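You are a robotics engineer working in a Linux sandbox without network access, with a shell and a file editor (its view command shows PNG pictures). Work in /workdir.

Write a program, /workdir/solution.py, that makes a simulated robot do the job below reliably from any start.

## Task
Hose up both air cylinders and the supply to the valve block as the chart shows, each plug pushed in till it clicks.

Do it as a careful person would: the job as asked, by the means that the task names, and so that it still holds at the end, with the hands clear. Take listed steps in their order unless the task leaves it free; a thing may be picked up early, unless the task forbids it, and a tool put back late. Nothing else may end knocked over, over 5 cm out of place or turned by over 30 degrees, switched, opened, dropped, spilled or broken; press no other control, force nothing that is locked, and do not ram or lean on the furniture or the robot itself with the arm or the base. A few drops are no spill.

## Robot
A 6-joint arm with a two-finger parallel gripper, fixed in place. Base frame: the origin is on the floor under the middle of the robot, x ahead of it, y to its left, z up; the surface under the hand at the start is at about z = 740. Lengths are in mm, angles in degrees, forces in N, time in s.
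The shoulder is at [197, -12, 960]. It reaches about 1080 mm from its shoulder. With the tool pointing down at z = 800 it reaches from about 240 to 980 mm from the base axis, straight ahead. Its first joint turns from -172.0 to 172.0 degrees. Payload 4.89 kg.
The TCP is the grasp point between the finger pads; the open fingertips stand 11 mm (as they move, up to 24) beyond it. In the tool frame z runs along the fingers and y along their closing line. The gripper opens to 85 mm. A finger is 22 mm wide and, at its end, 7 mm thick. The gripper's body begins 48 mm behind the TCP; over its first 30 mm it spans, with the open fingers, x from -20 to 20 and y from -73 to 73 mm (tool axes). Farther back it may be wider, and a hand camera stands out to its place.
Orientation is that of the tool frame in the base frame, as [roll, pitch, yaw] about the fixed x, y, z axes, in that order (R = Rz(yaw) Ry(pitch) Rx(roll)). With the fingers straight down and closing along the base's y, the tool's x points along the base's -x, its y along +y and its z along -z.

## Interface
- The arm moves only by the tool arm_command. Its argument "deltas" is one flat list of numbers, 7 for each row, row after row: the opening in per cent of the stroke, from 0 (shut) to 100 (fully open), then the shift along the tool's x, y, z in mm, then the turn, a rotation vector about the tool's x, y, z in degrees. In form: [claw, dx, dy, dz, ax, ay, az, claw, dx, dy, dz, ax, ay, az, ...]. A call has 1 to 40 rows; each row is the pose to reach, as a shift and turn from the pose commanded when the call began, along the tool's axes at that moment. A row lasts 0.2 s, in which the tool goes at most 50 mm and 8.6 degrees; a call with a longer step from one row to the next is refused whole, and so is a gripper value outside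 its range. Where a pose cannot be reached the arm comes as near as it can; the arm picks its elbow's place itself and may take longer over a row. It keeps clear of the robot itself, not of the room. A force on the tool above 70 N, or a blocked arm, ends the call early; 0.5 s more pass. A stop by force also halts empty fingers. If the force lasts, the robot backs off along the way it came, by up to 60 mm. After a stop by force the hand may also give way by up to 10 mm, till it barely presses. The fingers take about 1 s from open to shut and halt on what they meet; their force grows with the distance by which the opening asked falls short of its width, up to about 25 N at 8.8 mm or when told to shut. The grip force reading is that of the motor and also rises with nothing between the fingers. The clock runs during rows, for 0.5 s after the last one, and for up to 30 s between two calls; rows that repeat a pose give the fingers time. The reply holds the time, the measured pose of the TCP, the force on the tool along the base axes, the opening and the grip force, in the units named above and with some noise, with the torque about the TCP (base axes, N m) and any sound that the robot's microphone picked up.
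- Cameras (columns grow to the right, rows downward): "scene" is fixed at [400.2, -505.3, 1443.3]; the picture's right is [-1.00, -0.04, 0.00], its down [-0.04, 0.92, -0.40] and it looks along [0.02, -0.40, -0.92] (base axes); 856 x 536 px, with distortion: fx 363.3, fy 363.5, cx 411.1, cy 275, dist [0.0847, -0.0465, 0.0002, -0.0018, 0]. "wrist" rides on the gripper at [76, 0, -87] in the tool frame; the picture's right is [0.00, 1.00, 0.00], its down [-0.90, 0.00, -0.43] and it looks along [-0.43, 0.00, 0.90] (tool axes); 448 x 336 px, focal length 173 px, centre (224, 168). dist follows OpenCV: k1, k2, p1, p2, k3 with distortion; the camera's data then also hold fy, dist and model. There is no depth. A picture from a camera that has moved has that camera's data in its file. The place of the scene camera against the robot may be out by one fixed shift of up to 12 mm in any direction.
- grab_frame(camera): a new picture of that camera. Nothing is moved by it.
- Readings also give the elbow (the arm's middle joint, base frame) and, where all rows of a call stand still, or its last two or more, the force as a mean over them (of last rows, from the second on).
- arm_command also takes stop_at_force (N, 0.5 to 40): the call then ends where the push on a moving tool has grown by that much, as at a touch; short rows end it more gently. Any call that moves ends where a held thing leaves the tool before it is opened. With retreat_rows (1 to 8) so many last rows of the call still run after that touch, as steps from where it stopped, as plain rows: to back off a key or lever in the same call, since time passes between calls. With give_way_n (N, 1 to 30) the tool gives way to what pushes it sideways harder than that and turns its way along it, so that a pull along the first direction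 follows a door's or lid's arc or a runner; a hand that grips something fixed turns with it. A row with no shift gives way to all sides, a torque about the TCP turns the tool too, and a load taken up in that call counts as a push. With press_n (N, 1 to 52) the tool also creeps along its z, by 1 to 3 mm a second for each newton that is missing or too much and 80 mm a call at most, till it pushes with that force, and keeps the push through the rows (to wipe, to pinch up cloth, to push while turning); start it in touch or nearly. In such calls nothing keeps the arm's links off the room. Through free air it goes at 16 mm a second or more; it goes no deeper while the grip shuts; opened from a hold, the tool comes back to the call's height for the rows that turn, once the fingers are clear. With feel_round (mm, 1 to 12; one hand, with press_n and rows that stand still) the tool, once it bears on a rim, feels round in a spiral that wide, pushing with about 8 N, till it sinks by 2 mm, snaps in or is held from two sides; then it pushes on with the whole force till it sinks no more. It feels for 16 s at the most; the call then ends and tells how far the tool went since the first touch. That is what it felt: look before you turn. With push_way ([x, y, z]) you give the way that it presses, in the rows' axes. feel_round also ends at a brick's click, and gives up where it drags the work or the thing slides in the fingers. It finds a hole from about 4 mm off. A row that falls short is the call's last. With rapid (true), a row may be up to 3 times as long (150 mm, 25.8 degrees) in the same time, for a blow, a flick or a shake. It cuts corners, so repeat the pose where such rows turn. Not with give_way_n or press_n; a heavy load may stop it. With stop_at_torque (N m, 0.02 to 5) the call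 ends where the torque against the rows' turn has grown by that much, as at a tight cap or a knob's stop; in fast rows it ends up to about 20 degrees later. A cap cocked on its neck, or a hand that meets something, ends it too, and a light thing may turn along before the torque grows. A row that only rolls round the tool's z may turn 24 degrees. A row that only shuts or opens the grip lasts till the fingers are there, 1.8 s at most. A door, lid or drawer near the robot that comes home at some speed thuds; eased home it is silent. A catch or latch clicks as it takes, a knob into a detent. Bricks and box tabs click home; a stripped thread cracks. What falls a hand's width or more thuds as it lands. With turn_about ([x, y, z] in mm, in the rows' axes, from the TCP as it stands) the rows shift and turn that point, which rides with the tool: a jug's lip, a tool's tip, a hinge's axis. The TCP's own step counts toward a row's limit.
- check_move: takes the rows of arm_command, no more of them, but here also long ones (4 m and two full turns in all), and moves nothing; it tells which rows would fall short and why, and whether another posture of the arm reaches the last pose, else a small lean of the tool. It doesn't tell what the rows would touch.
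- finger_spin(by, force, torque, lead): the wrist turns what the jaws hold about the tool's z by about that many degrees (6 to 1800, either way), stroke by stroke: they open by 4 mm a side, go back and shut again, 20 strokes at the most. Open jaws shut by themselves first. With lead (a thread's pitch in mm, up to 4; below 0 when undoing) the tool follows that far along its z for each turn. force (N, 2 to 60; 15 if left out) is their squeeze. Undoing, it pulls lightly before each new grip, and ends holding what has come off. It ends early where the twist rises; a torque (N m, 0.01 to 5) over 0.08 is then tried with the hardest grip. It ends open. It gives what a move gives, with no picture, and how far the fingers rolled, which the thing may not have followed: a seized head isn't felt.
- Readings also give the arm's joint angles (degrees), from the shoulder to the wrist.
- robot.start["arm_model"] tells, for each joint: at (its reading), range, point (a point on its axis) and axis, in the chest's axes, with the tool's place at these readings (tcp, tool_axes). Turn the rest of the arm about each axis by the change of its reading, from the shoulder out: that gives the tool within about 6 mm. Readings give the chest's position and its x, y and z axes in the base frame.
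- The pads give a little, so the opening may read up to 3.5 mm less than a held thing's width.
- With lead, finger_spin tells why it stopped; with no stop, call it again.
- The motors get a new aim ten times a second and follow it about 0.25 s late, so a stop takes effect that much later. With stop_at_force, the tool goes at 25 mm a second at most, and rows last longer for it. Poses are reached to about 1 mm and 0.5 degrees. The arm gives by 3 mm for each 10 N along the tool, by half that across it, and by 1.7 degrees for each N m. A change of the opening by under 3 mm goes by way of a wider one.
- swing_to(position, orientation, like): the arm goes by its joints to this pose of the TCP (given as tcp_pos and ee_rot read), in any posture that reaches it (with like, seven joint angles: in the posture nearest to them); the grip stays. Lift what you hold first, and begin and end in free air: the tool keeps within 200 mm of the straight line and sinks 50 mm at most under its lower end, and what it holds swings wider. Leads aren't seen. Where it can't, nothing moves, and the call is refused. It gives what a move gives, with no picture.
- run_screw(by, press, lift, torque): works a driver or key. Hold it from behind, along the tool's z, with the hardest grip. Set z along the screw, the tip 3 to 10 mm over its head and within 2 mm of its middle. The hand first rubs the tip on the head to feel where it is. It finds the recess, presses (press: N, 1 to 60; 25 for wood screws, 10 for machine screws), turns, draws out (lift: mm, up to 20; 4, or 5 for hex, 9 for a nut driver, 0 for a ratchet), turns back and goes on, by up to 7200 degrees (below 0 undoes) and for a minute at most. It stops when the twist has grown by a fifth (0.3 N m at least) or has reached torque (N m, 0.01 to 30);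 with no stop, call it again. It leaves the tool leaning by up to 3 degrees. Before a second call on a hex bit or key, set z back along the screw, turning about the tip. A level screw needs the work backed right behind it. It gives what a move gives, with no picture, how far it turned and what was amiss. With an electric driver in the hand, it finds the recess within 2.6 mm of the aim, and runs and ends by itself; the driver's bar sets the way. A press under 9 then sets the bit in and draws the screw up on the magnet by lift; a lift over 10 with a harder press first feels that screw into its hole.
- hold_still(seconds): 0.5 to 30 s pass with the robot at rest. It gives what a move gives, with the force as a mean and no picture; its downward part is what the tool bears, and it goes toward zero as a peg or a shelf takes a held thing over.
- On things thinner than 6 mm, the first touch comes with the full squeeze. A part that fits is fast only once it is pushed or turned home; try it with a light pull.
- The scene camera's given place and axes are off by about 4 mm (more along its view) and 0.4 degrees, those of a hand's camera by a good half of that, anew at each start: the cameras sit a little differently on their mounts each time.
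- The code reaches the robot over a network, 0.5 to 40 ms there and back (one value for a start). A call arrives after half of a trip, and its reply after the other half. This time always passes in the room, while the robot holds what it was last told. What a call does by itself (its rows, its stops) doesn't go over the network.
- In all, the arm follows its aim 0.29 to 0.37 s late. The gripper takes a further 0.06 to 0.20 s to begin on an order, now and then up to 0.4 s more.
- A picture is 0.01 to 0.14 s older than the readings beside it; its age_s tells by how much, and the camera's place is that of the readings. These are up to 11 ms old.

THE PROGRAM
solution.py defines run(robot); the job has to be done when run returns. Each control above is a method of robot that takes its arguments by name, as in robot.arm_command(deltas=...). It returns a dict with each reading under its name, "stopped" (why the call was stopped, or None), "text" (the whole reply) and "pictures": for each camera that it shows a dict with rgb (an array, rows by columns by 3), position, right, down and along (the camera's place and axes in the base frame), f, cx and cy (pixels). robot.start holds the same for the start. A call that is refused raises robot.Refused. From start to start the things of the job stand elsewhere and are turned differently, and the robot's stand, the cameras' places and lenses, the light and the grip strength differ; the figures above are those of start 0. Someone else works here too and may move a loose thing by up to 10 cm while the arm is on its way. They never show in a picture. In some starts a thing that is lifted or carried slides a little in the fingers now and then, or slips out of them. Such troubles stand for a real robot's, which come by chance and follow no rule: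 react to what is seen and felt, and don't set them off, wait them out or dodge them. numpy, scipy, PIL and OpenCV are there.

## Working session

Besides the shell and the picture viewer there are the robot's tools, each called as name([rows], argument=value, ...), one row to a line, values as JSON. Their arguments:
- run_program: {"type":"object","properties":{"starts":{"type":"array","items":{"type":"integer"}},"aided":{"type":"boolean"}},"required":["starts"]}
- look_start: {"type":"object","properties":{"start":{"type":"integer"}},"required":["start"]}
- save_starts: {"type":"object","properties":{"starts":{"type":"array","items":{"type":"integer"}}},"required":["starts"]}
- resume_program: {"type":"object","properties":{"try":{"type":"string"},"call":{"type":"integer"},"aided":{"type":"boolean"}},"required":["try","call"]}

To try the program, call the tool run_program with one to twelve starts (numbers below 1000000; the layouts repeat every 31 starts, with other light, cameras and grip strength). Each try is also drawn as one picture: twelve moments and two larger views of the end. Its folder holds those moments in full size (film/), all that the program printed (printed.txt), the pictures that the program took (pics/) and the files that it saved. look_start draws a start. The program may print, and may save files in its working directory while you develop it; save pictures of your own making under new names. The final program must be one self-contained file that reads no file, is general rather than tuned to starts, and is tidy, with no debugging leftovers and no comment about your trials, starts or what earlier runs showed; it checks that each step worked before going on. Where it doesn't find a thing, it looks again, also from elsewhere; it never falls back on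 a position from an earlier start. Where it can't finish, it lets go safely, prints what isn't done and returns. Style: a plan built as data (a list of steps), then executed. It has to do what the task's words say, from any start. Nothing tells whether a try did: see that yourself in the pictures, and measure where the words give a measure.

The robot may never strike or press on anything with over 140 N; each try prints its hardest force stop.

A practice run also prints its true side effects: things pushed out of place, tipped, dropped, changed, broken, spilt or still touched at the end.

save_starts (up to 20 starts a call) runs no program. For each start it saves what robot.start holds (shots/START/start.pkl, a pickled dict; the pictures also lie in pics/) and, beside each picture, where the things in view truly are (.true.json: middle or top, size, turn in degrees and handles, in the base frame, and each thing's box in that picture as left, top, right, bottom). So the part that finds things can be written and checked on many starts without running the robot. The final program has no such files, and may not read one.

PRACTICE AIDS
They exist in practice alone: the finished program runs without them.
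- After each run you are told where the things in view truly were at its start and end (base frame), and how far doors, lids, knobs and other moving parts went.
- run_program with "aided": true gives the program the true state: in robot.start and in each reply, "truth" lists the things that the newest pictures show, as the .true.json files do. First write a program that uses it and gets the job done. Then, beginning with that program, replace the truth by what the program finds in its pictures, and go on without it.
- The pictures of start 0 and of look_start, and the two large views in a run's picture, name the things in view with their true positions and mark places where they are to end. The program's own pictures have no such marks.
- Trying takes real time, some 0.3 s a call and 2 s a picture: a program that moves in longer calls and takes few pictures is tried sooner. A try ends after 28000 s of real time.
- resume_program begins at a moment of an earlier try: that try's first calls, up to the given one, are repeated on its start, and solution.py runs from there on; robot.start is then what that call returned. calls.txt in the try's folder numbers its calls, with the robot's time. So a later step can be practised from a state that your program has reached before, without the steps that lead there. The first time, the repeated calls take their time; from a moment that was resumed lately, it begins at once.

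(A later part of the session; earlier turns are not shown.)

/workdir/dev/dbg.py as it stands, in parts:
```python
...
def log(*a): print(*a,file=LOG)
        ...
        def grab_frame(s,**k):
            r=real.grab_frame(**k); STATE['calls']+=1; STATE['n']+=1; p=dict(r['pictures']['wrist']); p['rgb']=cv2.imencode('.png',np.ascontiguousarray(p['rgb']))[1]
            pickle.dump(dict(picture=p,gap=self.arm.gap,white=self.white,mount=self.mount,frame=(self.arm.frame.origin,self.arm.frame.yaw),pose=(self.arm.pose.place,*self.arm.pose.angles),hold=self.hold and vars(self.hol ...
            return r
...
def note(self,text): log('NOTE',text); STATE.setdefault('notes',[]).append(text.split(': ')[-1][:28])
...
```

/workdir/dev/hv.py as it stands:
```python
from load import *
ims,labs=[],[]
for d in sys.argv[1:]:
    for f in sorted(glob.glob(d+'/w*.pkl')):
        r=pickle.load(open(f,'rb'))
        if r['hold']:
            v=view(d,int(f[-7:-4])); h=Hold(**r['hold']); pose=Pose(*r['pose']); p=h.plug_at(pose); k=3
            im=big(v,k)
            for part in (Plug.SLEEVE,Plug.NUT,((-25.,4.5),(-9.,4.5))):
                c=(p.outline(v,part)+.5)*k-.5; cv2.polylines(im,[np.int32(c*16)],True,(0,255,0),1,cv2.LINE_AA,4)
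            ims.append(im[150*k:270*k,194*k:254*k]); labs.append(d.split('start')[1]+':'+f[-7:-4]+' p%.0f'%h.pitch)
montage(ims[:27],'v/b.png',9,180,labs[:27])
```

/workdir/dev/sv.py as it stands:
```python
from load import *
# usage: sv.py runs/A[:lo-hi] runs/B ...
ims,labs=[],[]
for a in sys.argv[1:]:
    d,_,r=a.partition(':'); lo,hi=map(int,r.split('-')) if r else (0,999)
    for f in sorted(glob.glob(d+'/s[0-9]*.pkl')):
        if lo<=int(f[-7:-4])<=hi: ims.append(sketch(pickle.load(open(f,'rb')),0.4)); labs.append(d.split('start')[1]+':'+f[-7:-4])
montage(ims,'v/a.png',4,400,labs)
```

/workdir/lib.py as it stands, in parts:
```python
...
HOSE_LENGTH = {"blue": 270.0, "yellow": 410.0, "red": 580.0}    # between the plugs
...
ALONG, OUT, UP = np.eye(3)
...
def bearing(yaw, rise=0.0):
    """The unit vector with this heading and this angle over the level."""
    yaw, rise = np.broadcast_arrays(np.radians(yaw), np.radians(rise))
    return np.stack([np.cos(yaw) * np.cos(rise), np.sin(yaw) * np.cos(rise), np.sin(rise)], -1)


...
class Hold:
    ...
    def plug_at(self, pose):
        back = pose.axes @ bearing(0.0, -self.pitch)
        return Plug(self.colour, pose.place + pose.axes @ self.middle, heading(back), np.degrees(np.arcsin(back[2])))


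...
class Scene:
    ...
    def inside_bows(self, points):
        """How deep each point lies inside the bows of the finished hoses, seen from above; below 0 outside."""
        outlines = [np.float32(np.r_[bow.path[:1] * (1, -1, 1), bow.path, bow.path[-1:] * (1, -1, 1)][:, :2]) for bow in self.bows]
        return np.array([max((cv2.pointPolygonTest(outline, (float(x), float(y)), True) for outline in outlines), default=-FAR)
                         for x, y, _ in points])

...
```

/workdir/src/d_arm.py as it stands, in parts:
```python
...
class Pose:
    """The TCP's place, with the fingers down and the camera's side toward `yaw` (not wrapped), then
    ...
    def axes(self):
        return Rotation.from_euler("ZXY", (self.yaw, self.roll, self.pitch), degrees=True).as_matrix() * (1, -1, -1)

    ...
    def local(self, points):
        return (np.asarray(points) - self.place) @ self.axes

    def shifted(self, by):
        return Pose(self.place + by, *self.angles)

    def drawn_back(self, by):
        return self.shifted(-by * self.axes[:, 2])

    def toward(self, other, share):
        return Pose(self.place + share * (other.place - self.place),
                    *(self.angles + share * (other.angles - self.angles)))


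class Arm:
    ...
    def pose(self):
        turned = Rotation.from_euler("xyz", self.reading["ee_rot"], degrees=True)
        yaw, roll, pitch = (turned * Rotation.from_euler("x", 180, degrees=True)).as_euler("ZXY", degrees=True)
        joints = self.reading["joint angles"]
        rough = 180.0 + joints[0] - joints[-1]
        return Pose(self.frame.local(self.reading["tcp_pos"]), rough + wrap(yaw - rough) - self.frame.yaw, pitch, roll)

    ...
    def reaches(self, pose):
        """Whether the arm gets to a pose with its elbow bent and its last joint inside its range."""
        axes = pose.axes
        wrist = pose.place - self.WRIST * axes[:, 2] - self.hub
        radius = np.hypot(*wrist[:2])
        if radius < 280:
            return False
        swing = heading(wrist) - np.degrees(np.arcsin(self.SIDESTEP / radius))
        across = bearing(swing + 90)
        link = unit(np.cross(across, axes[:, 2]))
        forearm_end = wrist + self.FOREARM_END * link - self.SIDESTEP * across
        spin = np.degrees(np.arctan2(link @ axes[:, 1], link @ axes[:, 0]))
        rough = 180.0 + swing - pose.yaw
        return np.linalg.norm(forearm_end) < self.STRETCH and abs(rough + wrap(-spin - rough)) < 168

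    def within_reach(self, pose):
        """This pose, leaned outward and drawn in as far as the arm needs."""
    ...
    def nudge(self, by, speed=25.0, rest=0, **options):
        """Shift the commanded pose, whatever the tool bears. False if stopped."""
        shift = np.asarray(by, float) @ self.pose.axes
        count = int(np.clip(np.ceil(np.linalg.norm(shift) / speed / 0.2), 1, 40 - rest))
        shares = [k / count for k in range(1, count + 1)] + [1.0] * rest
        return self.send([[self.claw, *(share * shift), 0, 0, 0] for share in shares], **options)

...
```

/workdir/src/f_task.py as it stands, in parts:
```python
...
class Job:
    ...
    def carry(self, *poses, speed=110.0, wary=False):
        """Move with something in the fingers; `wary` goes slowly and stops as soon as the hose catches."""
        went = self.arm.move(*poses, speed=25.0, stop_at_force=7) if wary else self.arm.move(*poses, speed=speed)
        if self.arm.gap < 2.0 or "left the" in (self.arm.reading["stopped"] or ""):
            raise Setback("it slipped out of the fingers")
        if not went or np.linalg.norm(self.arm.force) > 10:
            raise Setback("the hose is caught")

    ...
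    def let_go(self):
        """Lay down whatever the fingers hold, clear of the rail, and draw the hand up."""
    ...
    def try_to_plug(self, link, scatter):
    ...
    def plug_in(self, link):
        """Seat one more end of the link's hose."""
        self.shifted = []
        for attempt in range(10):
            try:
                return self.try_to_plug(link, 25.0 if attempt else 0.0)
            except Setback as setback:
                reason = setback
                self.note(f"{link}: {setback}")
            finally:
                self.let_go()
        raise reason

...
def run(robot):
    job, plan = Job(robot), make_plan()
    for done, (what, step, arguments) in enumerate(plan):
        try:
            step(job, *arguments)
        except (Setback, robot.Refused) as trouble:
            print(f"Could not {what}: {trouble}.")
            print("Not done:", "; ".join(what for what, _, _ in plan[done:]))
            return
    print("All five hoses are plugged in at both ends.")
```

```bash
cd /workdir && cat > dev/lay1.py <<'EOF'


def plugs_true(job, colour):
    r=job.robot.grab_frame(camera="scene"); STATE['calls']+=1
    T=r['truth']; T=T['things'] if isinstance(T,dict) else T
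    return [job.arm.frame.local(t['centre']) for t in T if t['name']==colour+' hose plug']
def tail_true(job, static):
    me=job.hold.plug_at(job.arm.pose).middle
    P=[p for p in plugs_true(job,job.hold.colour) if np.linalg.norm(p-me)>40 and all(np.linalg.norm(p-q)>25 for q in static)]
    return np.round(P[0]) if len(P)==1 else np.array([np.nan]*3)
DONE=set()
def lay(self, scene, hose, curve, ahead):
    arm, start = self.arm, self.arm.pose
    colour=self.hold.colour; L=HOSE_LENGTH[colour]
    static=[p.middle for p in scene.plugs if p.colour==colour and p not in hose.ends]
    s=np.sign((curve[-1]-curve[0])@ALONG); yaw=90-90*s; px=ahead.place[0]; p0=self.hold.pitch
    H=min(L+70,620); lifted=start.drawn_back(50)
    top = Pose(np.array([np.clip(start.place[0], -250, 250), np.clip(start.place[1], 120, 200), H]), start.yaw, start.pitch)
    pinned = scene.inside_bows(hose.path).max() > -10 or hose.path[:, 1].min() < 5
    self.carry(lifted, *(arm.within_reach(lifted.toward(top, share)) for share in (0.33, 0.67, 1.0)), wary=pinned)
    sets=[(150,60,0),(110,30,15),(190,100,15),(150,0,15),(150,120,15),(150,60,15)]
    if colour in DONE: sets=sets[-1:]
    DONE.add(colour)
    for k,(y0,back,dip) in enumerate(sets):
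        q=STATE['quiet']; STATE['quiet']=True
        xl=px-s*back; xt=xl+s*(L+45); r=90.; h=L+10; zl=90.
        hang=arm.within_reach(Pose(np.array([xt-s*r,y0,H]),yaw,p0))
        self.carry(arm.within_reach(arm.pose.toward(hang,0.5)),hang); arm.nudge(np.zeros(3),rest=6)
        a=tail_true(self,static)-arm.pose.place
        arc=[arm.within_reach(Pose(np.array([xt-s*(r+(L+45-r)*np.sin(f)),y0,zl+(h-zl)*np.cos(f)]),yaw,p0+dip*np.sin(f))) for f in np.radians(np.arange(0,91,15))]
        self.carry(*arc,speed=100)
        b=tail_true(self,static)-(xt,y0,0)
        front=Pose(np.array([px,ahead.place[1]-35,zl]),90,p0+dip,ahead.roll)
        self.carry(arm.within_reach(front),speed=60)
        c=tail_true(self,static)-(px,0,0)
        self.carry(Pose(np.array([px,ahead.place[1]-50,67.]),90,p0,ahead.roll),speed=60)
        d=tail_true(self,static)-(px,0,0)
        log('LAY',colour,'px %.0f s%+.0f'%(px,s),(y0,back,dip),'hang',a*(s,1,1),'laid',b*(s,1,1),'turned',c*(s,1,1),'ready',d*(s,1,1))
        if k<len(sets)-1:
            now=arm.pose; up=now.shifted(np.array([s*50,40,120]))
            self.carry(up,arm.within_reach(Pose(np.array([px+s*L*0.45,150,H]),90-45*s,p0)))
        STATE['quiet']=q
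Job.draw_out_and_lay=lay
_fp=Job.find_ports
def fp(self):
    _fp(self); arm=self.arm; now=arm.pose
    for y in (-330,-400,-470,-540):
        for yaw in (0,90,180):
            P=[Pose(arm.frame.local([x,y,765]),yaw) for x in np.arange(260,-101,-15.)]
            T=Rotation.from_matrix([now.axes.T@p.axes for p in P]).as_rotvec(degrees=True)
            r=self.robot.check_move(deltas=[float(v) for p,t in zip(P,T) for v in [100,*now.local(p.place),*t]]); STATE['calls']+=1
            log('CHK',y,yaw,r['text'][:260].replace('\n',' | '),[k for k in r])
Job.find_ports=fp
_pi=Job.plug_in
def pi(self,link):
    self.shifted = []
    for attempt in range(4):
        try: return self.try_to_plug(link, 25.0 if attempt else 0.0)
        except Setback as setback: reason = setback; self.note(f"{link}: {setback}")
        finally: self.let_go()
    raise reason
Job.plug_in=pi
EOF
python3 - <<'EOF'
import re
s=open('/workdir/src/f_task.py').read()
s=s.replace('''print("Not done:", "; ".join(what for what, _, _ in plan[done:]))''','''print("Not done:", len(plan) - done)''')
open('/workdir/src/f_task.py','w').write(s)
s=open('/workdir/src/d_arm.py').read()
s=s.replace('''        across = bearing(swing + 90)
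''','''        if swing < -97:
            return False
        across = bearing(swing + 90)
''')
open('/workdir/src/d_arm.py','w').write(s)
EOF
python3 build.py dev/dbg.py dev/lay1.py && python3 -c "import solution" && rm -f log.txt; cat build.py
```

```text
import sys,glob
def build(parts,out):
    open(out,'w').write(''.join(open(p).read() for p in parts))
if __name__=='__main__':
    build(sorted(glob.glob('src/*.py'))+sys.argv[1:],'solution.py')
    build(sorted(glob.glob('src/*.py')),'lib.py')
```

run_program(starts=[2,5,10,19], aided=true)

```text
start 2: the program ran to its end; ended at 1439 s after 904 calls; force stops 0; side effects: none; picture: runs/011_start2/film.png
truly, at the start (base frame, mm): red air hose middle [536.0, -359.0, 743.0]; red hose plug middle [851.0, -369.0, 747.0], turned 5.0 degrees; red hose plug middle [221.0, -349.0, 747.0], turned -1.0 degrees; yellow air hose middle [669.0, -463.0, 744.0]; yellow hose plug middle [898.0, -476.0, 747.0], turned 3.0 degrees; yellow hose plug middle [439.0, -450.0, 747.0], turned 0.0 degrees; yellow air hose middle [466.0, -386.0, 745.0]; yellow hose plug middle [693.0, -351.0, 748.0], turned -169.0 degrees; yellow hose plug middle [238.0, -413.0, 747.0], turned 9.0 degrees; blue air hose middle [530.0, -517.0, 744.0]; blue hose plug middle [690.0, -504.0, 747.0], turned 4.0 degrees; blue hose plug middle [371.0, -529.0, 747.0], turned 4.0 degrees; blue air hose middle [206.0, -500.0, 744.0]; blue hose plug middle [365.0, -481.0, 747.0], turned 6.0 degrees; blue hose plug middle [47.0, -519.0, 747.0], turned 6.0 degrees
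truly, at the end (base frame, mm): red air hose middle [632.0, -428.0, 760.0]; red hose plug middle [450.0, -568.0, 786.0], turned -14.0 degrees; red hose plug middle [810.0, -568.0, 787.0], turned 167.0 degrees; yellow air hose middle [315.0, -455.0, 765.0]; yellow hose plug middle [212.0, -568.0, 787.0], turned -9.0 degrees; yellow hose plug middle [416.0, -568.0, 787.0], turned 163.0 degrees; yellow air hose middle [587.0, -456.0, 764.0]; yellow hose plug middle [688.0, -568.0, 787.0], turned -6.0 degrees; yellow hose plug middle [484.0, -568.0, 787.0], turned 153.0 degrees; blue air hose middle [557.0, -480.0, 779.0]; blue hose plug middle [518.0, -567.0, 787.0], turned -175.0 degrees; blue hose plug middle [592.0, -568.0, 787.0], turned 49.0 degrees; blue air hose middle [345.0, -480.0, 778.0]; blue hose plug middle [382.0, -568.0, 787.0], turned -166.0 degrees; blue hose plug middle [308.0, -568.0, 787.0], turned 173.0 degrees
All five hoses are plugged in at both ends.
wall 1619 cpu 102 pics 176 ['the plug did not go in', 'it slipped out of the finger', 'the plug did not go in']

start 5: the program ran to its end; ended at 1151 s after 682 calls; force stops 0; side effects: none; picture: runs/011_start5/film.png
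truly, at the start (base frame, mm): red air hose middle [500.0, -319.0, 743.0]; red hose plug middle [815.0, -319.0, 747.0], turned 2.0 degrees; red hose plug middle [185.0, -319.0, 747.0], turned 2.0 degrees; yellow air hose middle [572.0, -366.0, 744.0]; yellow hose plug middle [802.0, -376.0, 747.0], turned 4.0 degrees; yellow hose plug middle [342.0, -355.0, 747.0], turned 0.0 degrees; yellow air hose middle [491.0, -501.0, 744.0]; yellow hose plug middle [717.0, -461.0, 747.0], turned 16.0 degrees; yellow hose plug middle [265.0, -542.0, 747.0], turned 14.0 degrees; blue air hose middle [657.0, -530.0, 744.0]; blue hose plug middle [817.0, -532.0, 747.0], turned 0.0 degrees; blue hose plug middle [497.0, -527.0, 747.0], turned 1.0 degrees; blue air hose middle [310.0, -421.0, 744.0]; blue hose plug middle [463.0, -469.0, 747.0], turned -16.0 degrees; blue hose plug middle [158.0, -373.0, 747.0], turned -15.0 degrees
truly, at the end (base frame, mm): red air hose middle [632.0, -428.0, 761.0]; red hose plug middle [810.0, -566.0, 787.0], turned -4.0 degrees; red hose plug middle [450.0, -568.0, 787.0], turned 151.0 degrees; yellow air hose middle [585.0, -456.0, 764.0]; yellow hose plug middle [484.0, -568.0, 787.0], turned -69.0 degrees; yellow hose plug middle [688.0, -568.0, 787.0], turned 2.0 degrees; yellow air hose middle [314.0, -456.0, 764.0]; yellow hose plug middle [416.0, -568.0, 787.0], turned -140.0 degrees; yellow hose plug middle [212.0, -568.0, 787.0], turned 173.0 degrees; blue air hose middle [345.0, -480.0, 779.0]; blue hose plug middle [382.0, -568.0, 787.0], turned -4.0 degrees; blue hose plug middle [308.0, -568.0, 787.0], turned 29.0 degrees; blue air hose middle [554.0, -479.0, 779.0]; blue hose plug middle [592.0, -566.0, 787.0], turned 0.0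 degrees; blue hose plug middle [518.0, -568.0, 787.0], turned 165.0 degrees
All five hoses are plugged in at both ends.
wall 1288 cpu 82 pics 147 ['the plug lay awkwardly']

start 10: the program ran to its end; ended at 1082 s after 730 calls; force stops 0; side effects: none; picture: runs/011_start10/film.png
truly, at the start (base frame, mm): red air hose middle [507.0, -353.0, 743.0]; red hose plug middle [820.0, -392.0, 747.0], turned -5.0 degrees; red hose plug middle [194.0, -314.0, 747.0], turned -5.0 degrees; yellow air hose middle [464.0, -520.0, 744.0]; yellow hose plug middle [694.0, -524.0, 747.0], turned -1.0 degrees; yellow hose plug middle [235.0, -511.0, 747.0], turned 2.0 degrees; yellow air hose middle [293.0, -438.0, 744.0]; yellow hose plug middle [523.0, -447.0, 747.0], turned 4.0 degrees; yellow hose plug middle [64.0, -430.0, 747.0], turned 1.0 degrees; blue air hose middle [638.0, -482.0, 744.0]; blue hose plug middle [797.0, -461.0, 747.0], turned 11.0 degrees; blue hose plug middle [479.0, -488.0, 747.0], turned -5.0 degrees; blue air hose middle [161.0, -483.0, 744.0]; blue hose plug middle [320.0, -496.0, 747.0], turned -6.0 degrees; blue hose plug middle [1.0, -469.0, 747.0], turned -4.0 degrees; hose chart middle [380.0, -776.0, 873.0], turned 180.0 degrees
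truly, at the end (base frame, mm): red air hose middle [509.0, -340.0, 743.0]; red hose plug middle [196.0, -312.0, 748.0], turned -17.0 degrees; yellow air hose middle [536.0, -456.0, 763.0]; yellow hose plug middle [638.0, -568.0, 787.0], turned 165.0 degrees; yellow hose plug middle [434.0, -568.0, 787.0], turned 149.0 degrees; yellow air hose middle [349.0, -351.0, 741.0]; yellow hose plug middle [366.0, -566.0, 787.0], turned 147.0 degrees; blue air hose middle [505.0, -479.0, 778.0]; blue hose plug middle [542.0, -568.0, 787.0], turned -179.0 degrees; blue hose plug middle [468.0, -567.0, 787.0], turned 172.0 degrees; blue air hose middle [295.0, -479.0, 778.0]; blue hose plug middle [332.0, -567.0, 787.0], turned -11.0 degrees; blue hose plug middle [258.0, -568.0, 787.0], turned 2.0 degrees
Could not plug in the second end of the yellow hose from valve B2 to cylinder B2: no plug of that hose is clearly in sight.
Not done: 4
wall 1161 cpu 100 pics 169 ['the plug lay awkwardly', 'the plug did not go in', "something is in the fingers'", 'no plug of that hose is clea', 'no plug of that hose is clea', 'no plug of that hose is clea', 'no plug of that hose is clea']

start 19: the program ran to its end; ended at 1202 s after 706 calls; force stops 0; side effects: none; picture: runs/011_start19/film.png
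truly, at the start (base frame, mm): red air hose middle [680.0, -421.0, 743.0]; red hose plug middle [990.0, -371.0, 747.0], turned 7.0 degrees; red hose plug middle [374.0, -491.0, 747.0], turned 27.0 degrees; yellow air hose middle [664.0, -375.0, 744.0]; yellow hose plug middle [892.0, -355.0, 747.0], turned 3.0 degrees; yellow hose plug middle [438.0, -419.0, 747.0], turned 16.0 degrees; yellow air hose middle [444.0, -366.0, 746.0]; yellow hose plug middle [668.0, -409.0, 748.0], turned 163.0 degrees; yellow hose plug middle [217.0, -375.0, 747.0], turned 18.0 degrees; blue air hose middle [712.0, -447.0, 747.0]; blue hose plug middle [862.0, -501.0, 747.0], turned -27.0 degrees; blue hose plug middle [556.0, -410.0, 748.0], turned 171.0 degrees; blue air hose middle [433.0, -440.0, 747.0]; blue hose plug middle [586.0, -484.0, 748.0], turned 160.0 degrees; blue hose plug middle [275.0, -414.0, 747.0], turned -2.0 degrees
truly, at the end (base frame, mm): red air hose middle [732.0, -378.0, 761.0]; red hose plug middle [910.0, -518.0, 787.0], turned -7.0 degrees; red hose plug middle [550.0, -518.0, 787.0], turned -34.0 degrees; yellow air hose middle [414.0, -405.0, 765.0]; yellow hose plug middle [516.0, -518.0, 787.0], turned -42.0 degrees; yellow hose plug middle [312.0, -518.0, 787.0], turned 167.0 degrees; yellow air hose middle [686.0, -405.0, 765.0]; yellow hose plug middle [584.0, -518.0, 787.0], turned -7.0 degrees; yellow hose plug middle [788.0, -518.0, 787.0], turned 129.0 degrees; blue air hose middle [445.0, -429.0, 778.0]; blue hose plug middle [408.0, -516.0, 787.0], turned -4.0 degrees; blue hose plug middle [482.0, -518.0, 787.0], turned 14.0 degrees; blue air hose middle [657.0, -430.0, 781.0]; blue hose plug middle [692.0, -518.0, 787.0], turned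 179.0 degrees; blue hose plug middle [618.0, -518.0, 787.0], turned -15.0 degrees
All five hoses are plugged in at both ends.
wall 1380 cpu 90 pics 147 ['the plug lay awkwardly']
```

```bash
cd /workdir && grep -h "^LAY" runs/011_*/log.txt | sed -E 's/\. / /g; s/\.\]/]/g; s/ +/ /g; s/\[ /[/g; s/([0-9])\.[0-9]/\1/g' | awk '{print}' | sort -k2,2 -k6,8 -s | cut -c5-140 | awk '{ $3="";print }' | head -90; grep -h "^CHK" runs/011_start10/log.txt | head -2 | cut -c1-400
```

```text
blue px  s-1 (110, 30, 15) hang [121 -11 -270] laid [-23 -3 8] turned [246 124 9] ready [244 125 9]
blue px  s+1 (110, 30, 15) hang [nan nan nan] laid [-25 1 8] turned [245 126 9] ready [243 126 8]
blue px  s+1 (110, 30, 15) hang [95 -10 -277] laid [-19 9 8] turned [nan nan nan] ready [nan nan nan]
blue px  s-1 (110, 30, 15) hang [110 -14 -271] laid [-21 -6 8] turned [218 216 9] ready [218 214 8]
blue px  s-1 (150, 0, 15) hang [147 -0 -261] laid [-24 -9 8] turned [249 138 9] ready [nan nan nan]
blue px  s+1 (150, 0, 15) hang [123 3 -261] laid [-24 -8 8] turned [244 133 9] ready [240 132 9]
blue px  s+1 (150, 0, 15) hang [138 0 -266] laid [-22 1 8] turned [nan nan nan] ready [nan nan nan]
blue px  s-1 (150, 0, 15) hang [105 -12 -272] laid [-21 -5 8] turned [220 218 8] ready [217 216 8]
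blue px  s-1 (150, 120, 15) hang [137 -10 -264] laid [-21 -8 8] turned [212 139 9] ready [nan nan nan]
blue px  s+1 (150, 120, 15) hang [127 -21 -265] laid [-23 -18 13] turned [215 122 9] ready [215 121 9]
blue px  s+1 (150, 120, 15) hang [135 -0 -267] laid [-23 3 8] turned [nan nan nan] ready [nan nan nan]
blue px  s-1 (150, 120, 15) hang [110 -12 -272] laid [-21 -5 8] turned [212 226 8] ready [213 224 8]
blue px  s-1 (150, 60, 0) hang [121 -0 -269] laid [-17 35 9] turned [nan nan nan] ready [nan nan nan]
blue px  s+1 (150, 60, 0) hang [142 6 -261] laid [-16 -23 9] turned [238 131 12] ready [238 132 12]
blue px  s+1 (150, 60, 0) hang [129 -4 -269] laid [-11 -2 9] turned [nan nan nan] ready [nan nan nan]
blue px  s-1 (150, 60, 0) hang [121 -6 -269 ] laid [-13 7 9] turned [220 200 9] ready [220 199 8]
blue px  s-1 (150, 60, 15) hang [130 -6 -268] laid [-24 16 8] turned [229 185 8] ready [nan nan nan]
blue px  s-1 (150, 60, 15) hang [157 -2 -257] laid [-21 12 8] turned [187 267 8] ready [nan nan nan]
blue px  s+1 (150, 60, 15) hang [128 -22 -265] laid [-24 -17 8] turned [242 130 9] ready [241 128 9]
blue px  s-1 (150, 60, 15) hang [123 0 -264] laid [-22 -10 8] turned [230 150 8] ready [230 148 9]
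blue px  s+1 (150, 60, 15) hang [143 6 -267] laid [-25 2 8] turned [nan nan nan] ready [nan nan nan]
blue px  s-1 (150, 60, 15) hang [147 5 -261] laid [-23 -3 8] turned [238 170 8] ready [235 168 8]
blue px  s-1 (150, 60, 15) hang [105 -10 -273] laid [-20 -5 8] turned [212 231 8] ready [212 230 8]
blue px  s-1 (150, 60, 15) hang [nan nan nan] laid [-23 6 8] turned [180 278 8] ready [181 277 8]
blue px  s-1 (190, 100, 15) hang [136 -8 -265] laid [-21 0 8] turned [nan nan nan] ready [nan nan nan]
blue px  s+1 (190, 100, 15) hang [127 -11 -266] laid [-20 -1 8] turned [227 194 9] ready [nan nan nan]
blue px  s+1 (190, 100, 15) hang [131 -0 -268] laid [-20 0 8] turned [nan nan nan] ready [nan nan nan]
blue px  s-1 (190, 100, 15) hang [110 -11 -271] laid [-23 -2 8] turned [226 195 8] ready [225 193 8]
red px  s-1 (110, 30, 15) hang [94 -20 -589] laid [-37 85 8 ] turned [532 192 8 ] ready [532 192 8 ]
red px  s-1 (110, 30, 15) hang [72 -11 -593] laid [-24 37 8 ] turned [545 148 8 ] ready [545 148 8 ]
red px  s-1 (110, 30, 15) hang [69 -4 -588] laid [-19 2 11] turned [533 136 9] ready [533 135 8]
red px  s-1 (150, 0, 15) hang [64 9 -592] laid [-32 20 8 ] turned [531 186 8 ] ready [531 186 8 ]
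red px  s-1 (150, 0, 15) hang [23 0 -593] laid [-40 -10 8 ] turned [545 153 8 ] ready [545 153 8 ]
red px  s-1 (150, 0, 15) hang [101 -1 -587] laid [-24 9 9] turned [536 186 8] ready [530 186 8]
red px  s-1 (150, 120, 15) hang [80 11 -592] laid [-36 0 9 ] turned [495 156 9 ] ready [495 155 8 ]
red px  s-1 (150, 120, 15) hang [19 -1 -595] laid [-27 3 9 ] turned [508 157 8 ] ready [508 157 8 ]
red px  s-1 (150, 120, 15) hang [76 -0 -588] laid [-21 12 8] turned [508 167 8] ready [508 167 8]
red px  s-1 (150, 60, 0) hang [101 -7 -589] laid [-28 54 8 ] turned [529 200 8 ] ready [529 200 8 ]
red px  s-1 (150, 60, 0) hang [109 -10 -589 ] laid [-16 43 8 ] turned [529 196 8 ] ready [529 196 8 ]
red px  s-1 (150, 60, 0) hang [87 -9 -587] laid [-11 1 8] turned [532 151 8] ready [532 150 8]
red px  s-1 (150, 60, 15) hang [77 -9 -593 ] laid [-39 12 8 ] turned [530 159 8 ] ready [530 159 8 ]
red px  s-1 (150, 60, 15) hang [68 7 -592] laid [-29 -3 8 ] turned [533 152 9 ] ready [533 150 8 ]
red px  s-1 (150, 60, 15) hang [92 5 -590] laid [-23 46 8 ] turned [531 196 8 ] ready [531 195 8 ]
red px  s-1 (150, 60, 15) hang [88 -10 -588] laid [-23 -2 8] turned [536 152 8] ready [536 151 8]
red px  s-1 (190, 100, 15) hang [65 -0 -592] laid [-32 0 8 ] turned [516 190 8 ] ready [516 190 8 ]
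red px  s-1 (190, 100, 15) hang [81 -17 -594] laid [-27 -22 8 ] turned [519 168 8 ] ready [519 168 8 ]
red px  s-1 (190, 100, 15) hang [80 -6 -588 ] laid [-21 1 8] turned [527 191 8] ready [527 191 8]
yellow px  s+1 (110, 30, 15) hang [82 -2 -403] laid [-20 1 8] turned [367 115 8] ready [364 112 8]
yellow px  s-1 (110, 30, 15) hang [139 2 -407] laid [-20 7 19] turned [369 152 9] ready [366 147 8]
yellow px  s+1 (110, 30, 15) hang [143 22 -389 ] laid [-21 16 8] turned [373 137 8] ready [nan nan nan]
yellow px  s+1 (110, 30, 15) hang [81 20 -394] laid [nan nan nan] turned [nan nan nan] ready [nan nan nan]
yellow px  s+1 (150, 0, 15) hang [51 4 -401] laid [-26 -5 8] turned [367 158 9] ready [366 154 8]
yellow px  s-1 (150, 0, 15) hang [165 0 -401 ] laid [-25 12 8] turned [368 171 9] ready [364 166 8]
yellow px  s+1 (150, 0, 15) hang [96 19 -396] laid [-28 16 8] turned [371 175 8] ready [nan nan nan]
yellow px  s+1 (150, 0, 15) hang [170 18 -381] laid [nan nan nan] turned [nan nan nan] ready [nan nan nan]
yellow px  s+1 (150, 120, 15) hang [65 -8 -417] laid [-28 0 8] turned [350 145 8] ready [350 144 8]
yellow px  s-1 (150, 120, 15) hang [75 32 -414] laid [-21 -23 26] turned [nan nan nan] ready [nan nan nan]
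yellow px  s+1 (150, 120, 15) hang [70 -9 -411] laid [-30 -2 8] turned [354 138 8] ready [nan nan nan]
yellow px  s+1 (150, 120, 15) hang [88 -10 -408] laid [nan nan nan] turned [nan nan nan] ready [nan nan nan]
yellow px  s+1 (150, 60, 0) hang [119 20 -403] laid [-21 -39 8] turned [359 117 8] ready [358 116 8]
yellow px  s-1 (150, 60, 0) hang [121 10 -411] laid [-18 9 8] turned [360 160 8] ready [358 158 8]
yellow px  s+1 (150, 60, 0) hang [116 -2 -398] laid [-18 5 8] turned [nan nan nan] ready [nan nan nan]
yellow px  s+1 (150, 60, 0) hang [133 14 -396 ] laid [nan nan nan] turned [nan nan nan] ready [nan nan nan]
yellow px  s+1 (150, 60, 15) hang [78 -2 -415] laid [-28 2 8] turned [374 147 8] ready [371 146 8]
yellow px  s+1 (150, 60, 15) hang [130 22 -404] laid [-25 26 8] turned [369 180 9] ready [369 177 8]
yellow px  s-1 (150, 60, 15) hang [31 93 -416] laid [-117 97 62] turned [nan nan nan] ready [nan nan nan]
yellow px  s-1 (150, 60, 15) hang [84 46 -413] laid [-25 32 8] turned [367 179 8] ready [361 175 8]
yellow px  s-1 (150, 60, 15) hang [122 -2 -412] laid [-23 0 8] turned [368 153 8] ready [362 158 8]
yellow px  s+1 (150, 60, 15) hang [64 -15 -413] laid [-27 3 8] turned [376 146 8] ready [nan nan nan]
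yellow px  s-1 (150, 60, 15) hang [137 -46 -405] laid [-25 36 8] turned [363 186 9] ready [362 183 8]
yellow px  s-1 (150, 60, 15) hang [106 1 -415] laid [-26 2 8] turned [369 146 8] ready [365 141 8]
yellow px  s+1 (150, 60, 15) hang [110 1 -401] laid [nan nan nan] turned [nan nan nan] ready [nan nan nan]
yellow px  s-1 (150, 60, 15) hang [nan nan nan] laid [nan nan nan] turned [nan nan nan] ready [nan nan nan]
yellow px  s+1 (190, 100, 15) hang [84 -15 -416] laid [-23 17 8] turned [355 206 9] ready [355 205 8]
yellow px  s-1 (190, 100, 15) hang [129 -21 -409] laid [-22 10 8] turned [357 197 8] ready [356 194 8]
yellow px  s+1 (190, 100, 15) hang [72 -12 -409] laid [-28 -12 8] turned [357 171 8] ready [nan nan nan]
yellow px  s+1 (190, 100, 15) hang [165 21 -394 ] laid [-25 -6 8] turned [nan nan nan] ready [nan nan nan]
CHK -330 0 would fall short: row 12, 13, 14, 15, 16, 17, 18, 19, 20, 21, 22, 23, 24, 25 (row 12: the arm would meet the robot's body; short by 4.0 mm and 0.0 degrees; no clear posture reaches the last pose from here) ['stopped', 'text', 'would fall short', 'truth', 'pictures']
CHK -330 90 would fall short: row 12, 13, 14, 15, 16, 17, 18, 19, 20, 21, 22, 23, 24, 25 (row 12: the arm would meet the robot's body; short by 5.0 mm and 0.0 degrees; no clear posture reaches the last pose from here) ['stopped', 'text', 'would fall short', 'truth', 'pictures']
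```

```bash
cd /workdir && for s in 2 5 10 19; do grep -h "^CHK" runs/011_start$s/log.txt | sed -E 's/would fall short: row ([0-9]+).*/\1/; s/^(CHK [-0-9]+ [0-9]+) [a-z].*/\1 ok/' | awk '{printf "%s/%s:%s ", $2,$3,($4=="ok"?"ok":260-15*($4-1))}'; echo; done; for s in 2 10; do grep -n -B22 "NOTE.*\(did not go in\|slipped\|way\)" runs/011_start$s/log.txt | grep -v LAY | cut -c1-150 | sed -E 's/ +/ /g' | head -70 > /tmp/l$s; done; grep -n "NOTE\|< take\|> take\|push_home Pose" runs/011_start2/log.txt | cut -c1-130; python3 dev/hv.py runs/011_start2 runs/011_start10
```

```text
-330/0:95 -330/90:95 -330/180:95 -400/0:50 -400/90:50 -400/180:50 -470/0:35 -470/90:35 -470/180:35 -540/0:-10 -540/90:-10 -540/180:-10 
-330/0:95 -330/90:95 -330/180:95 -400/0:50 -400/90:50 -400/180:50 -470/0:35 -470/90:35 -470/180:35 -540/0:-10 -540/90:-10 -540/180:-10 
-330/0:95 -330/90:95 -330/180:95 -400/0:65 -400/90:50 -400/180:50 -470/0:35 -470/90:35 -470/180:35 -540/0:-10 -540/90:5 -540/180:5 
-330/0:95 -330/90:95 -330/180:95 -400/0:50 -400/90:50 -400/180:50 -470/0:35 -470/90:35 -470/180:35 -540/0:-10 -540/90:-10 -540/180:-10 
23:> take Grip(Pose[228.   72.2  24.7][184.8   0.    0. ] gap 27 cost 0 shove 0) 15.0 [call 53]
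29:< take Pose[228.4  72.5  24. ][184.5  -0.2   0.2] 
37:> push_home Pose[68.  22.6 63.5][90.  -0.2  0. ] [call 119]
87:> take Grip(Pose[271.4 188.7  24.7][190.1   0.    0. ] gap 20 cost 38 shove 13) 15.0 [call 181]
92:< take Pose[270.9 189.   24.2][189.9  -0.3  -0.1] 
96:> push_home Pose[142.   23.4  63.7][90.  -0.3  0. ] [call 188]
122:> take Grip(Pose[-96.8  94.1  24.7][186.8   0.    0. ] gap 27 cost 0 shove 0) 15.0 [call 226]
128:< take Pose[-97.3  94.3  25.1][186.3   0.   -0.4] 
131:> push_home Pose[-68.   23.5  64.6][90.  0.  0.] [call 242]
155:> take Grip(Pose[-270.7  179.5   24.7][-7.7  0.   0. ] gap 27 cost 0 shove 0) 15.0 [call 278]
161:< take Pose[-271.7  179.4   24.2][-7.7  0.  -0.1] 
165:> push_home Pose[-142.    22.1   63.7][90. -0.  0.] [call 286]
189:> take Grip(Pose[-200.6  181.5   24.7][-1.  0.  0.] gap 27 cost 0 shove 0) 15.0 [call 322]
196:< take Pose[-200.   181.6   24.6][-0.8  0.5  0. ] 
204:> push_home Pose[34.  23.6 64.1][90.   0.5  0. ] [call 389]
251:NOTE the yellow hose from valve B1 to cylinder B1: the plug did not go in
265:> take Grip(Pose[393.  136.6  24.7][142.8   0.    0. ] gap 27 cost 0 shove 0) 15.0 [call 464]
270:< take Pose[393.7 136.8  25. ][142.8   0.   -0.1] 
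273:> push_home Pose[238.   22.5  64.5][90. -0.  0.] [call 479]
296:> take Grip(Pose[-101.9  186.8   24.7][4.1 0.  0. ] gap 27 cost 0 shove 0) 15.0 [call 514]
302:< take Pose[-101.7  186.9   25. ][3.8 0.1 0.1] 
306:NOTE the yellow hose from valve B1 to cylinder B1: it slipped out of the fingers
318:> take Grip(Pose[-88.4 179.4  24.7][11.3  0.   0. ] gap 23 cost 6 shove 0) 15.0 [call 547]
324:< take Pose[-87.7 178.9  25.1][11.7 -0.3 -0.2] 
328:> push_home Pose[34.  23.6 64.6][90.  -0.3  0. ] [call 555]
352:> take Grip(Pose[  1.2 131.3  24.7][-0.8  0.   0. ] gap 27 cost 0 shove 0) 15.0 [call 592]
357:< take Pose[  1.4 130.6  25. ][-0.9 -0.1  0.2] 
362:> push_home Pose[-34.   23.2  64.5][90.  -0.1  0. ] [call 609]
386:> take Grip(Pose[-372.5  149.7   27. ][12.4 20.   0. ] gap 27 cost 26 shove 0) 15.0 [call 644]
392:< take Pose[-371.9  149.8   27. ][12.3 19.8 -0.1] 
396:> push_home Pose[-238.    30.8   66.5][90.  19.8  0. ] [call 652]
420:> take Grip(Pose[-215.6  227.2   24.7][-2.2  0.   0. ] gap 27 cost 0 shove 0) 15.0 [call 689]
426:< take Pose[-215.   227.1   23.7][-2.6 -0.5 -0. ] 
434:> push_home Pose[357.2  23.6  62.9][ 90.   -0.5 -10. ] [call 761]
471:NOTE the red hose from valve P to supply P: the plug did not go in
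485:> take Grip(Pose[320.9 126.8  24.7][115.4   0.    0. ] gap 27 cost 0 shove 0) 15.0 [call 825]
491:< take Pose[320.9 126.4  23.8][115.4   0.3   0.1] 
497:> push_home Pose[357.2  22.6  63. ][ 90.    0.3 -10. ] [call 845]
522:> take Grip(Pose[-154.3  208.4   24.7][1.8 0.  0. ] gap 27 cost 54 shove 13) 15.0 [call 882]
528:< take Pose[-154.9  208.9   24.7][2.2 0.3 0.2] 
532:> push_home Pose[ 0.  22.5 64.2][90.   0.3  0. ] [call 890]
```

View /workdir/v/b.png

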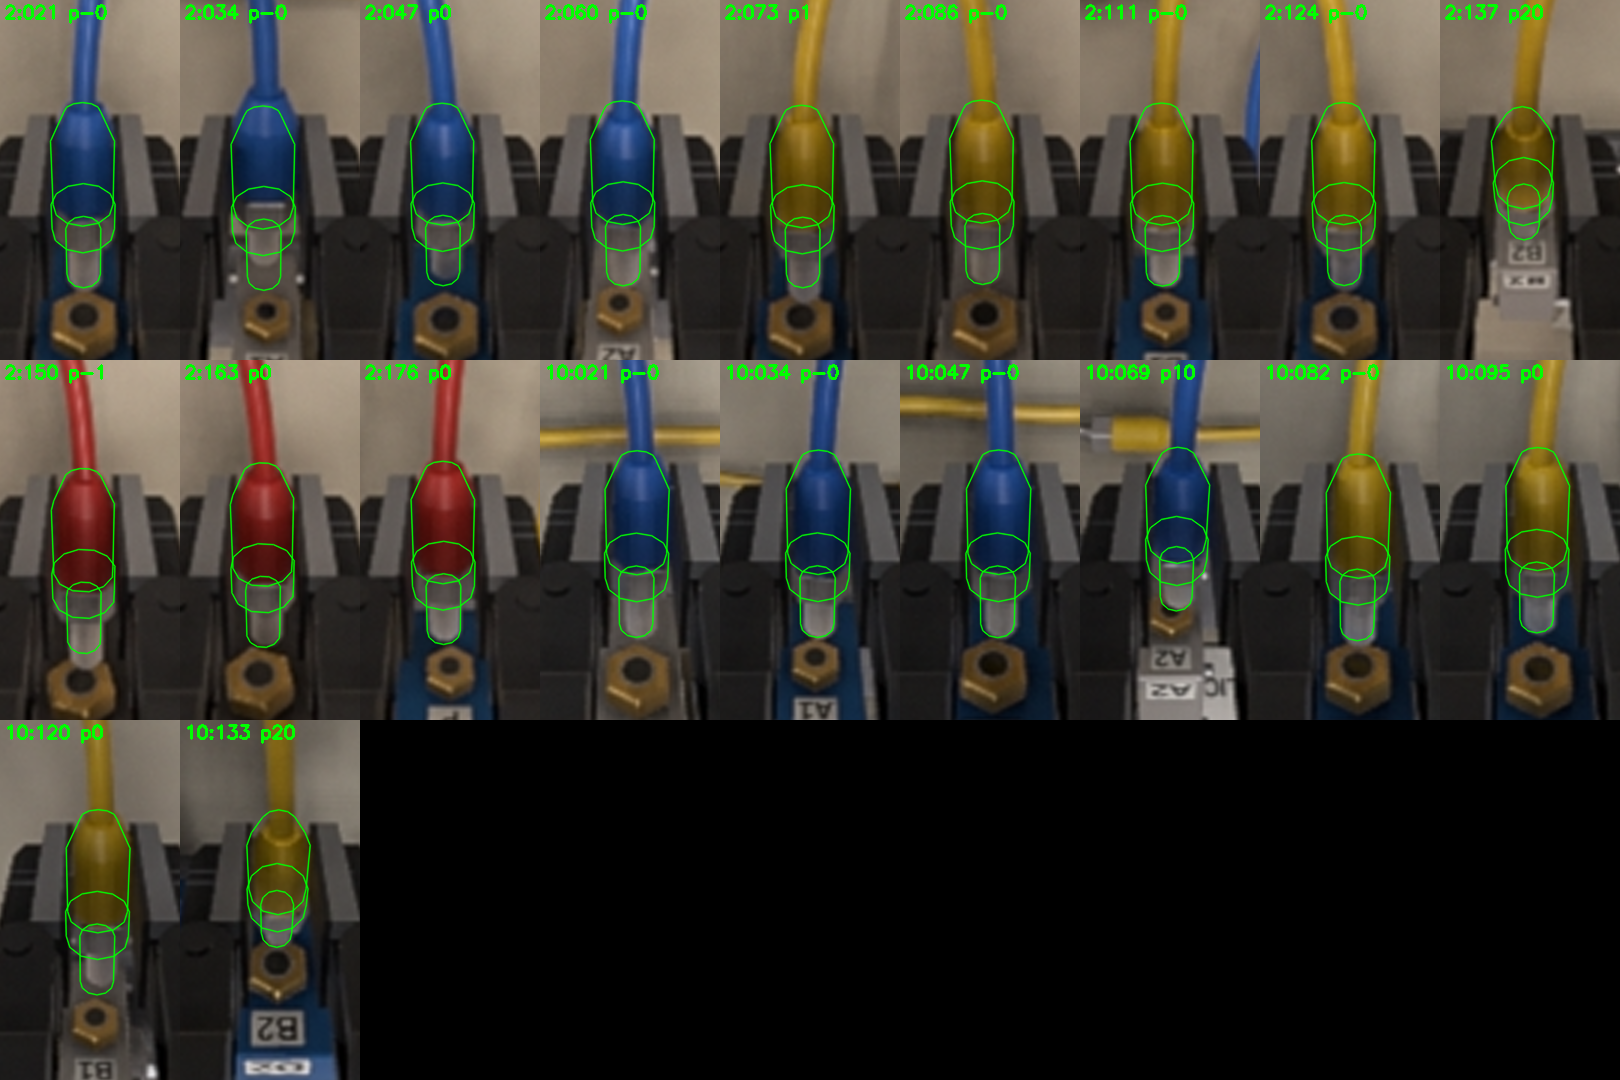

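```bash
cd /workdir && cat > dev/ins.py <<'EOF'
import sys,re,numpy as np
def nums(s): return list(map(float,re.findall(r'-?\d+\.?\d*',s)))
for d in sys.argv[1:]:
    out=[]; cur=None
    for l in open(d+'/log.txt'):
        if l.startswith('> push_home'):
            v=nums(l.split('Pose')[1]); cur=dict(seat=v,rows=[],snap=None)
        elif cur is not None and l.strip().startswith('#'):
            v=nums(l.split('Pose')[1].split('gap')[0]); cur['rows'].append(v)
            if 'snap' in l: cur['snap']=len(cur['rows'])-1
        elif cur is not None and l.startswith(('< push_home','! push_home')):
            R=np.array(cur['rows']); 
            if not len(R): cur=None; continue
            dy=R[:,1]-cur['seat'][1]; aims=((dy[:-1]>14)&(dy[1:]<=14)).sum()
            if cur['snap'] is None: out.append('FAIL(p%.0f)'%cur['seat'][4])
            else: out.append('%s%.0f/%.0f/%.0f%s'%('' if aims==1 else '*%d:'%aims,dy[cur['snap']],R[cur['snap']-1,7],R[cur['snap'],7],'p%.0f'%cur['seat'][4] if abs(cur['seat'][4])>4 else ''))
            cur=None
    print(d[5:],' '.join(out))
EOF
python3 dev/ins.py runs/009* runs/010_* runs/011_*; sed -n '/push_home Pose\[-34/,$p' runs/011_start10/log.txt | cut -c1-140 | sed -E 's/ +/ /g' | head -42 | awk 'NR<4||NR>14'; python3 dev/sv.py runs/011_start10:45-150
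```

```text
009_start10 -0/9/10 -3/11/16p10 -2/9/10 *2:-2/13/14p23 *3:-3/22/20 -1/12/12 -1/10/15 *3:-5/19/13 -3/14/16 *2:-2/12/13
010_start0 -2/18/17p22 -0/10/10 -3/17/18p10 -5/14/15p14 -0/12/13 -4/10/13 FAIL(p20)
010_start10 *5:-4/23/26 -4/9/10
010_start15 -2/13/10 -2/12/10 -1/9/10p10 -2/11/11p9 -1/14/13
010_start19 -1/12/11 -1/11/10 -3/11/10p10 -1/11/12 -0/14/13
010_start23 -4/13/14 -4/14/16p14 -1/9/10 -1/11/10 -2/9/10 *3:-1/14/13p10 -2/11/10 -1/11/10p20 *3:-3/11/14
010_start3 *3:-4/16/17 -4/10/14 -1/9/10 -2/9/10 *2:-4/13/12 -2/10/10 -2/11/10p10
011_start10 *3:-4/23/27 -1/9/10 -1/11/12 -1/13/12p10 FAIL(p-0) -2/11/11 -4/10/13 *3:-1/10/10p20
011_start19 -1/11/10 -3/14/14 -1/14/14 6/8/10 0/12/10 -1/13/12 -2/12/10 -1/11/13 -2/18/18p28 -4/16/14
011_start2 *5:-3/18/22 -9/12/10 -5/11/14 -2/11/10 FAIL(p0) -2/12/10 -1/13/12 -1/13/12 -1/12/13p20 FAIL(p-0) -2/12/17 -3/15/15
011_start5 -2/10/10 -4/11/16 -2/11/10 -1/13/13 -2/11/10 -2/11/10 -2/11/10 -2/13/10p20 -2/8/10 -1/11/10
> push_home Pose[-34. 29.8 66.6][90. 20.2 0. ] [call 632]
 #633 t964 Pose[-32.4 49.3 66.4][90.1 20.3 0.3] F [ 0.3 0.1 -0.1] gap 14.8 
 #634 t965 Pose[-34.4 49.3 67.1][90.1 20.4 0.3] F [ 0.2 0.7 -0.2] gap 14.8 
 #646 t979 Pose[-34.6 49.7 65.7][90. 20.3 0.2] F [ 0.3 -0.2 -0.6] gap 14.8 
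 #647 t980 Pose[-33.4 49.8 64.6][90. 20.4 0.2] F [-0.6 -0.8 0. ] gap 14.8 
 #648 t980 Pose[-34.3 49.8 66. ][90.1 19.8 -0.3] F [-0.1 0.7 0.2] gap 14.8 
 #649 t983 Pose[-34.9 38.4 64. ][89.9 19.6 -0.2] F [-0.5 3. -1.9] gap 14.8 
 #650 t984 Pose[-35. 34.6 64.2][89.9 19.6 -0.2] F [ 0.1 3.9 -1.9] gap 14.8 
 #651 t986 Pose[-34.9 32. 64.4][89.9 19.3 -0.1] F [-0.4 10.2 -1.3] gap 14.8 
 #652 t987 Pose[-34.6 28.8 64.9][89.7 19.4 0. ] F [-2.6 10.2 -1.2] gap 14.8 ['heard: snap'] 
< push_home True 
> holds_fast [call 652]
 #653 t988 Pose[-34.8 29. 64.7][89.8 20. -0.2] F [-0.1 -1.6 -1.6] gap 14.8 
 #654 t990 Pose[-34.6 29.1 64.9][89.7 20.1 -0.1] F [-2. -5.6 -2.6] gap 14.8 
 #655 t990 Pose[-34.6 29.1 64.9][89.7 20.1 -0.1] F [-3.4 -1.6 -1.1] gap 14.8 
< holds_fast True 
> let_go [call 655]
 #656 t992 Pose[-33.6 29.9 64.8][89.7 20.1 -0.1] F [-0.9 -0.6 -0.1] gap 26.5 
 #657 t993 Pose[-35.1 53.2 124.5][89.7 20.2 -0.1] F [-0.5 0.3 0.1] gap 26.5 
> survey 0.0 [call 657]
 #667 t1005 Pose[-356.4 142.3 197.2][90.4 0.2 0.1] F [-1. 1. -0.4] gap 85.4 ["out of reach, approached as far as the arm can: row
< survey Scene pics 134-142
 [('b', 4.0, True), ('b', 4.0, True), ('y', 5.2, True), ('y', 22.1, False), ('r', 2.7, True)] {'b': 11.7, 'y': 11.9, 'r': 10.9} 9
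> choose the yellow hose from valve B2 to cylinder B2 Scene [call 676]
! choose no plug of that hose is clearly in sight pics 143-142
NOTE the yellow hose from valve B2 to cylinder B2: no plug of that hose is clearly in sight
> let_go [call 676]
> survey 25.0 [call 676]
 #685 t1027 Pose[-326.4 169. 200.1][90.1 0. -0.1] F [1.2 0.3 0. ] gap 85.4 ["out of reach, approached as far as the arm can: row 5 
< survey Scene pics 143-151
 [('b', 3.9, True), ('b', 3.6, True), ('y', 6.0, True), ('y', 23.9, False), ('r', 2.2, True)] {'b': 11.8, 'y': 11.8, 'r': 11.1} 9
```

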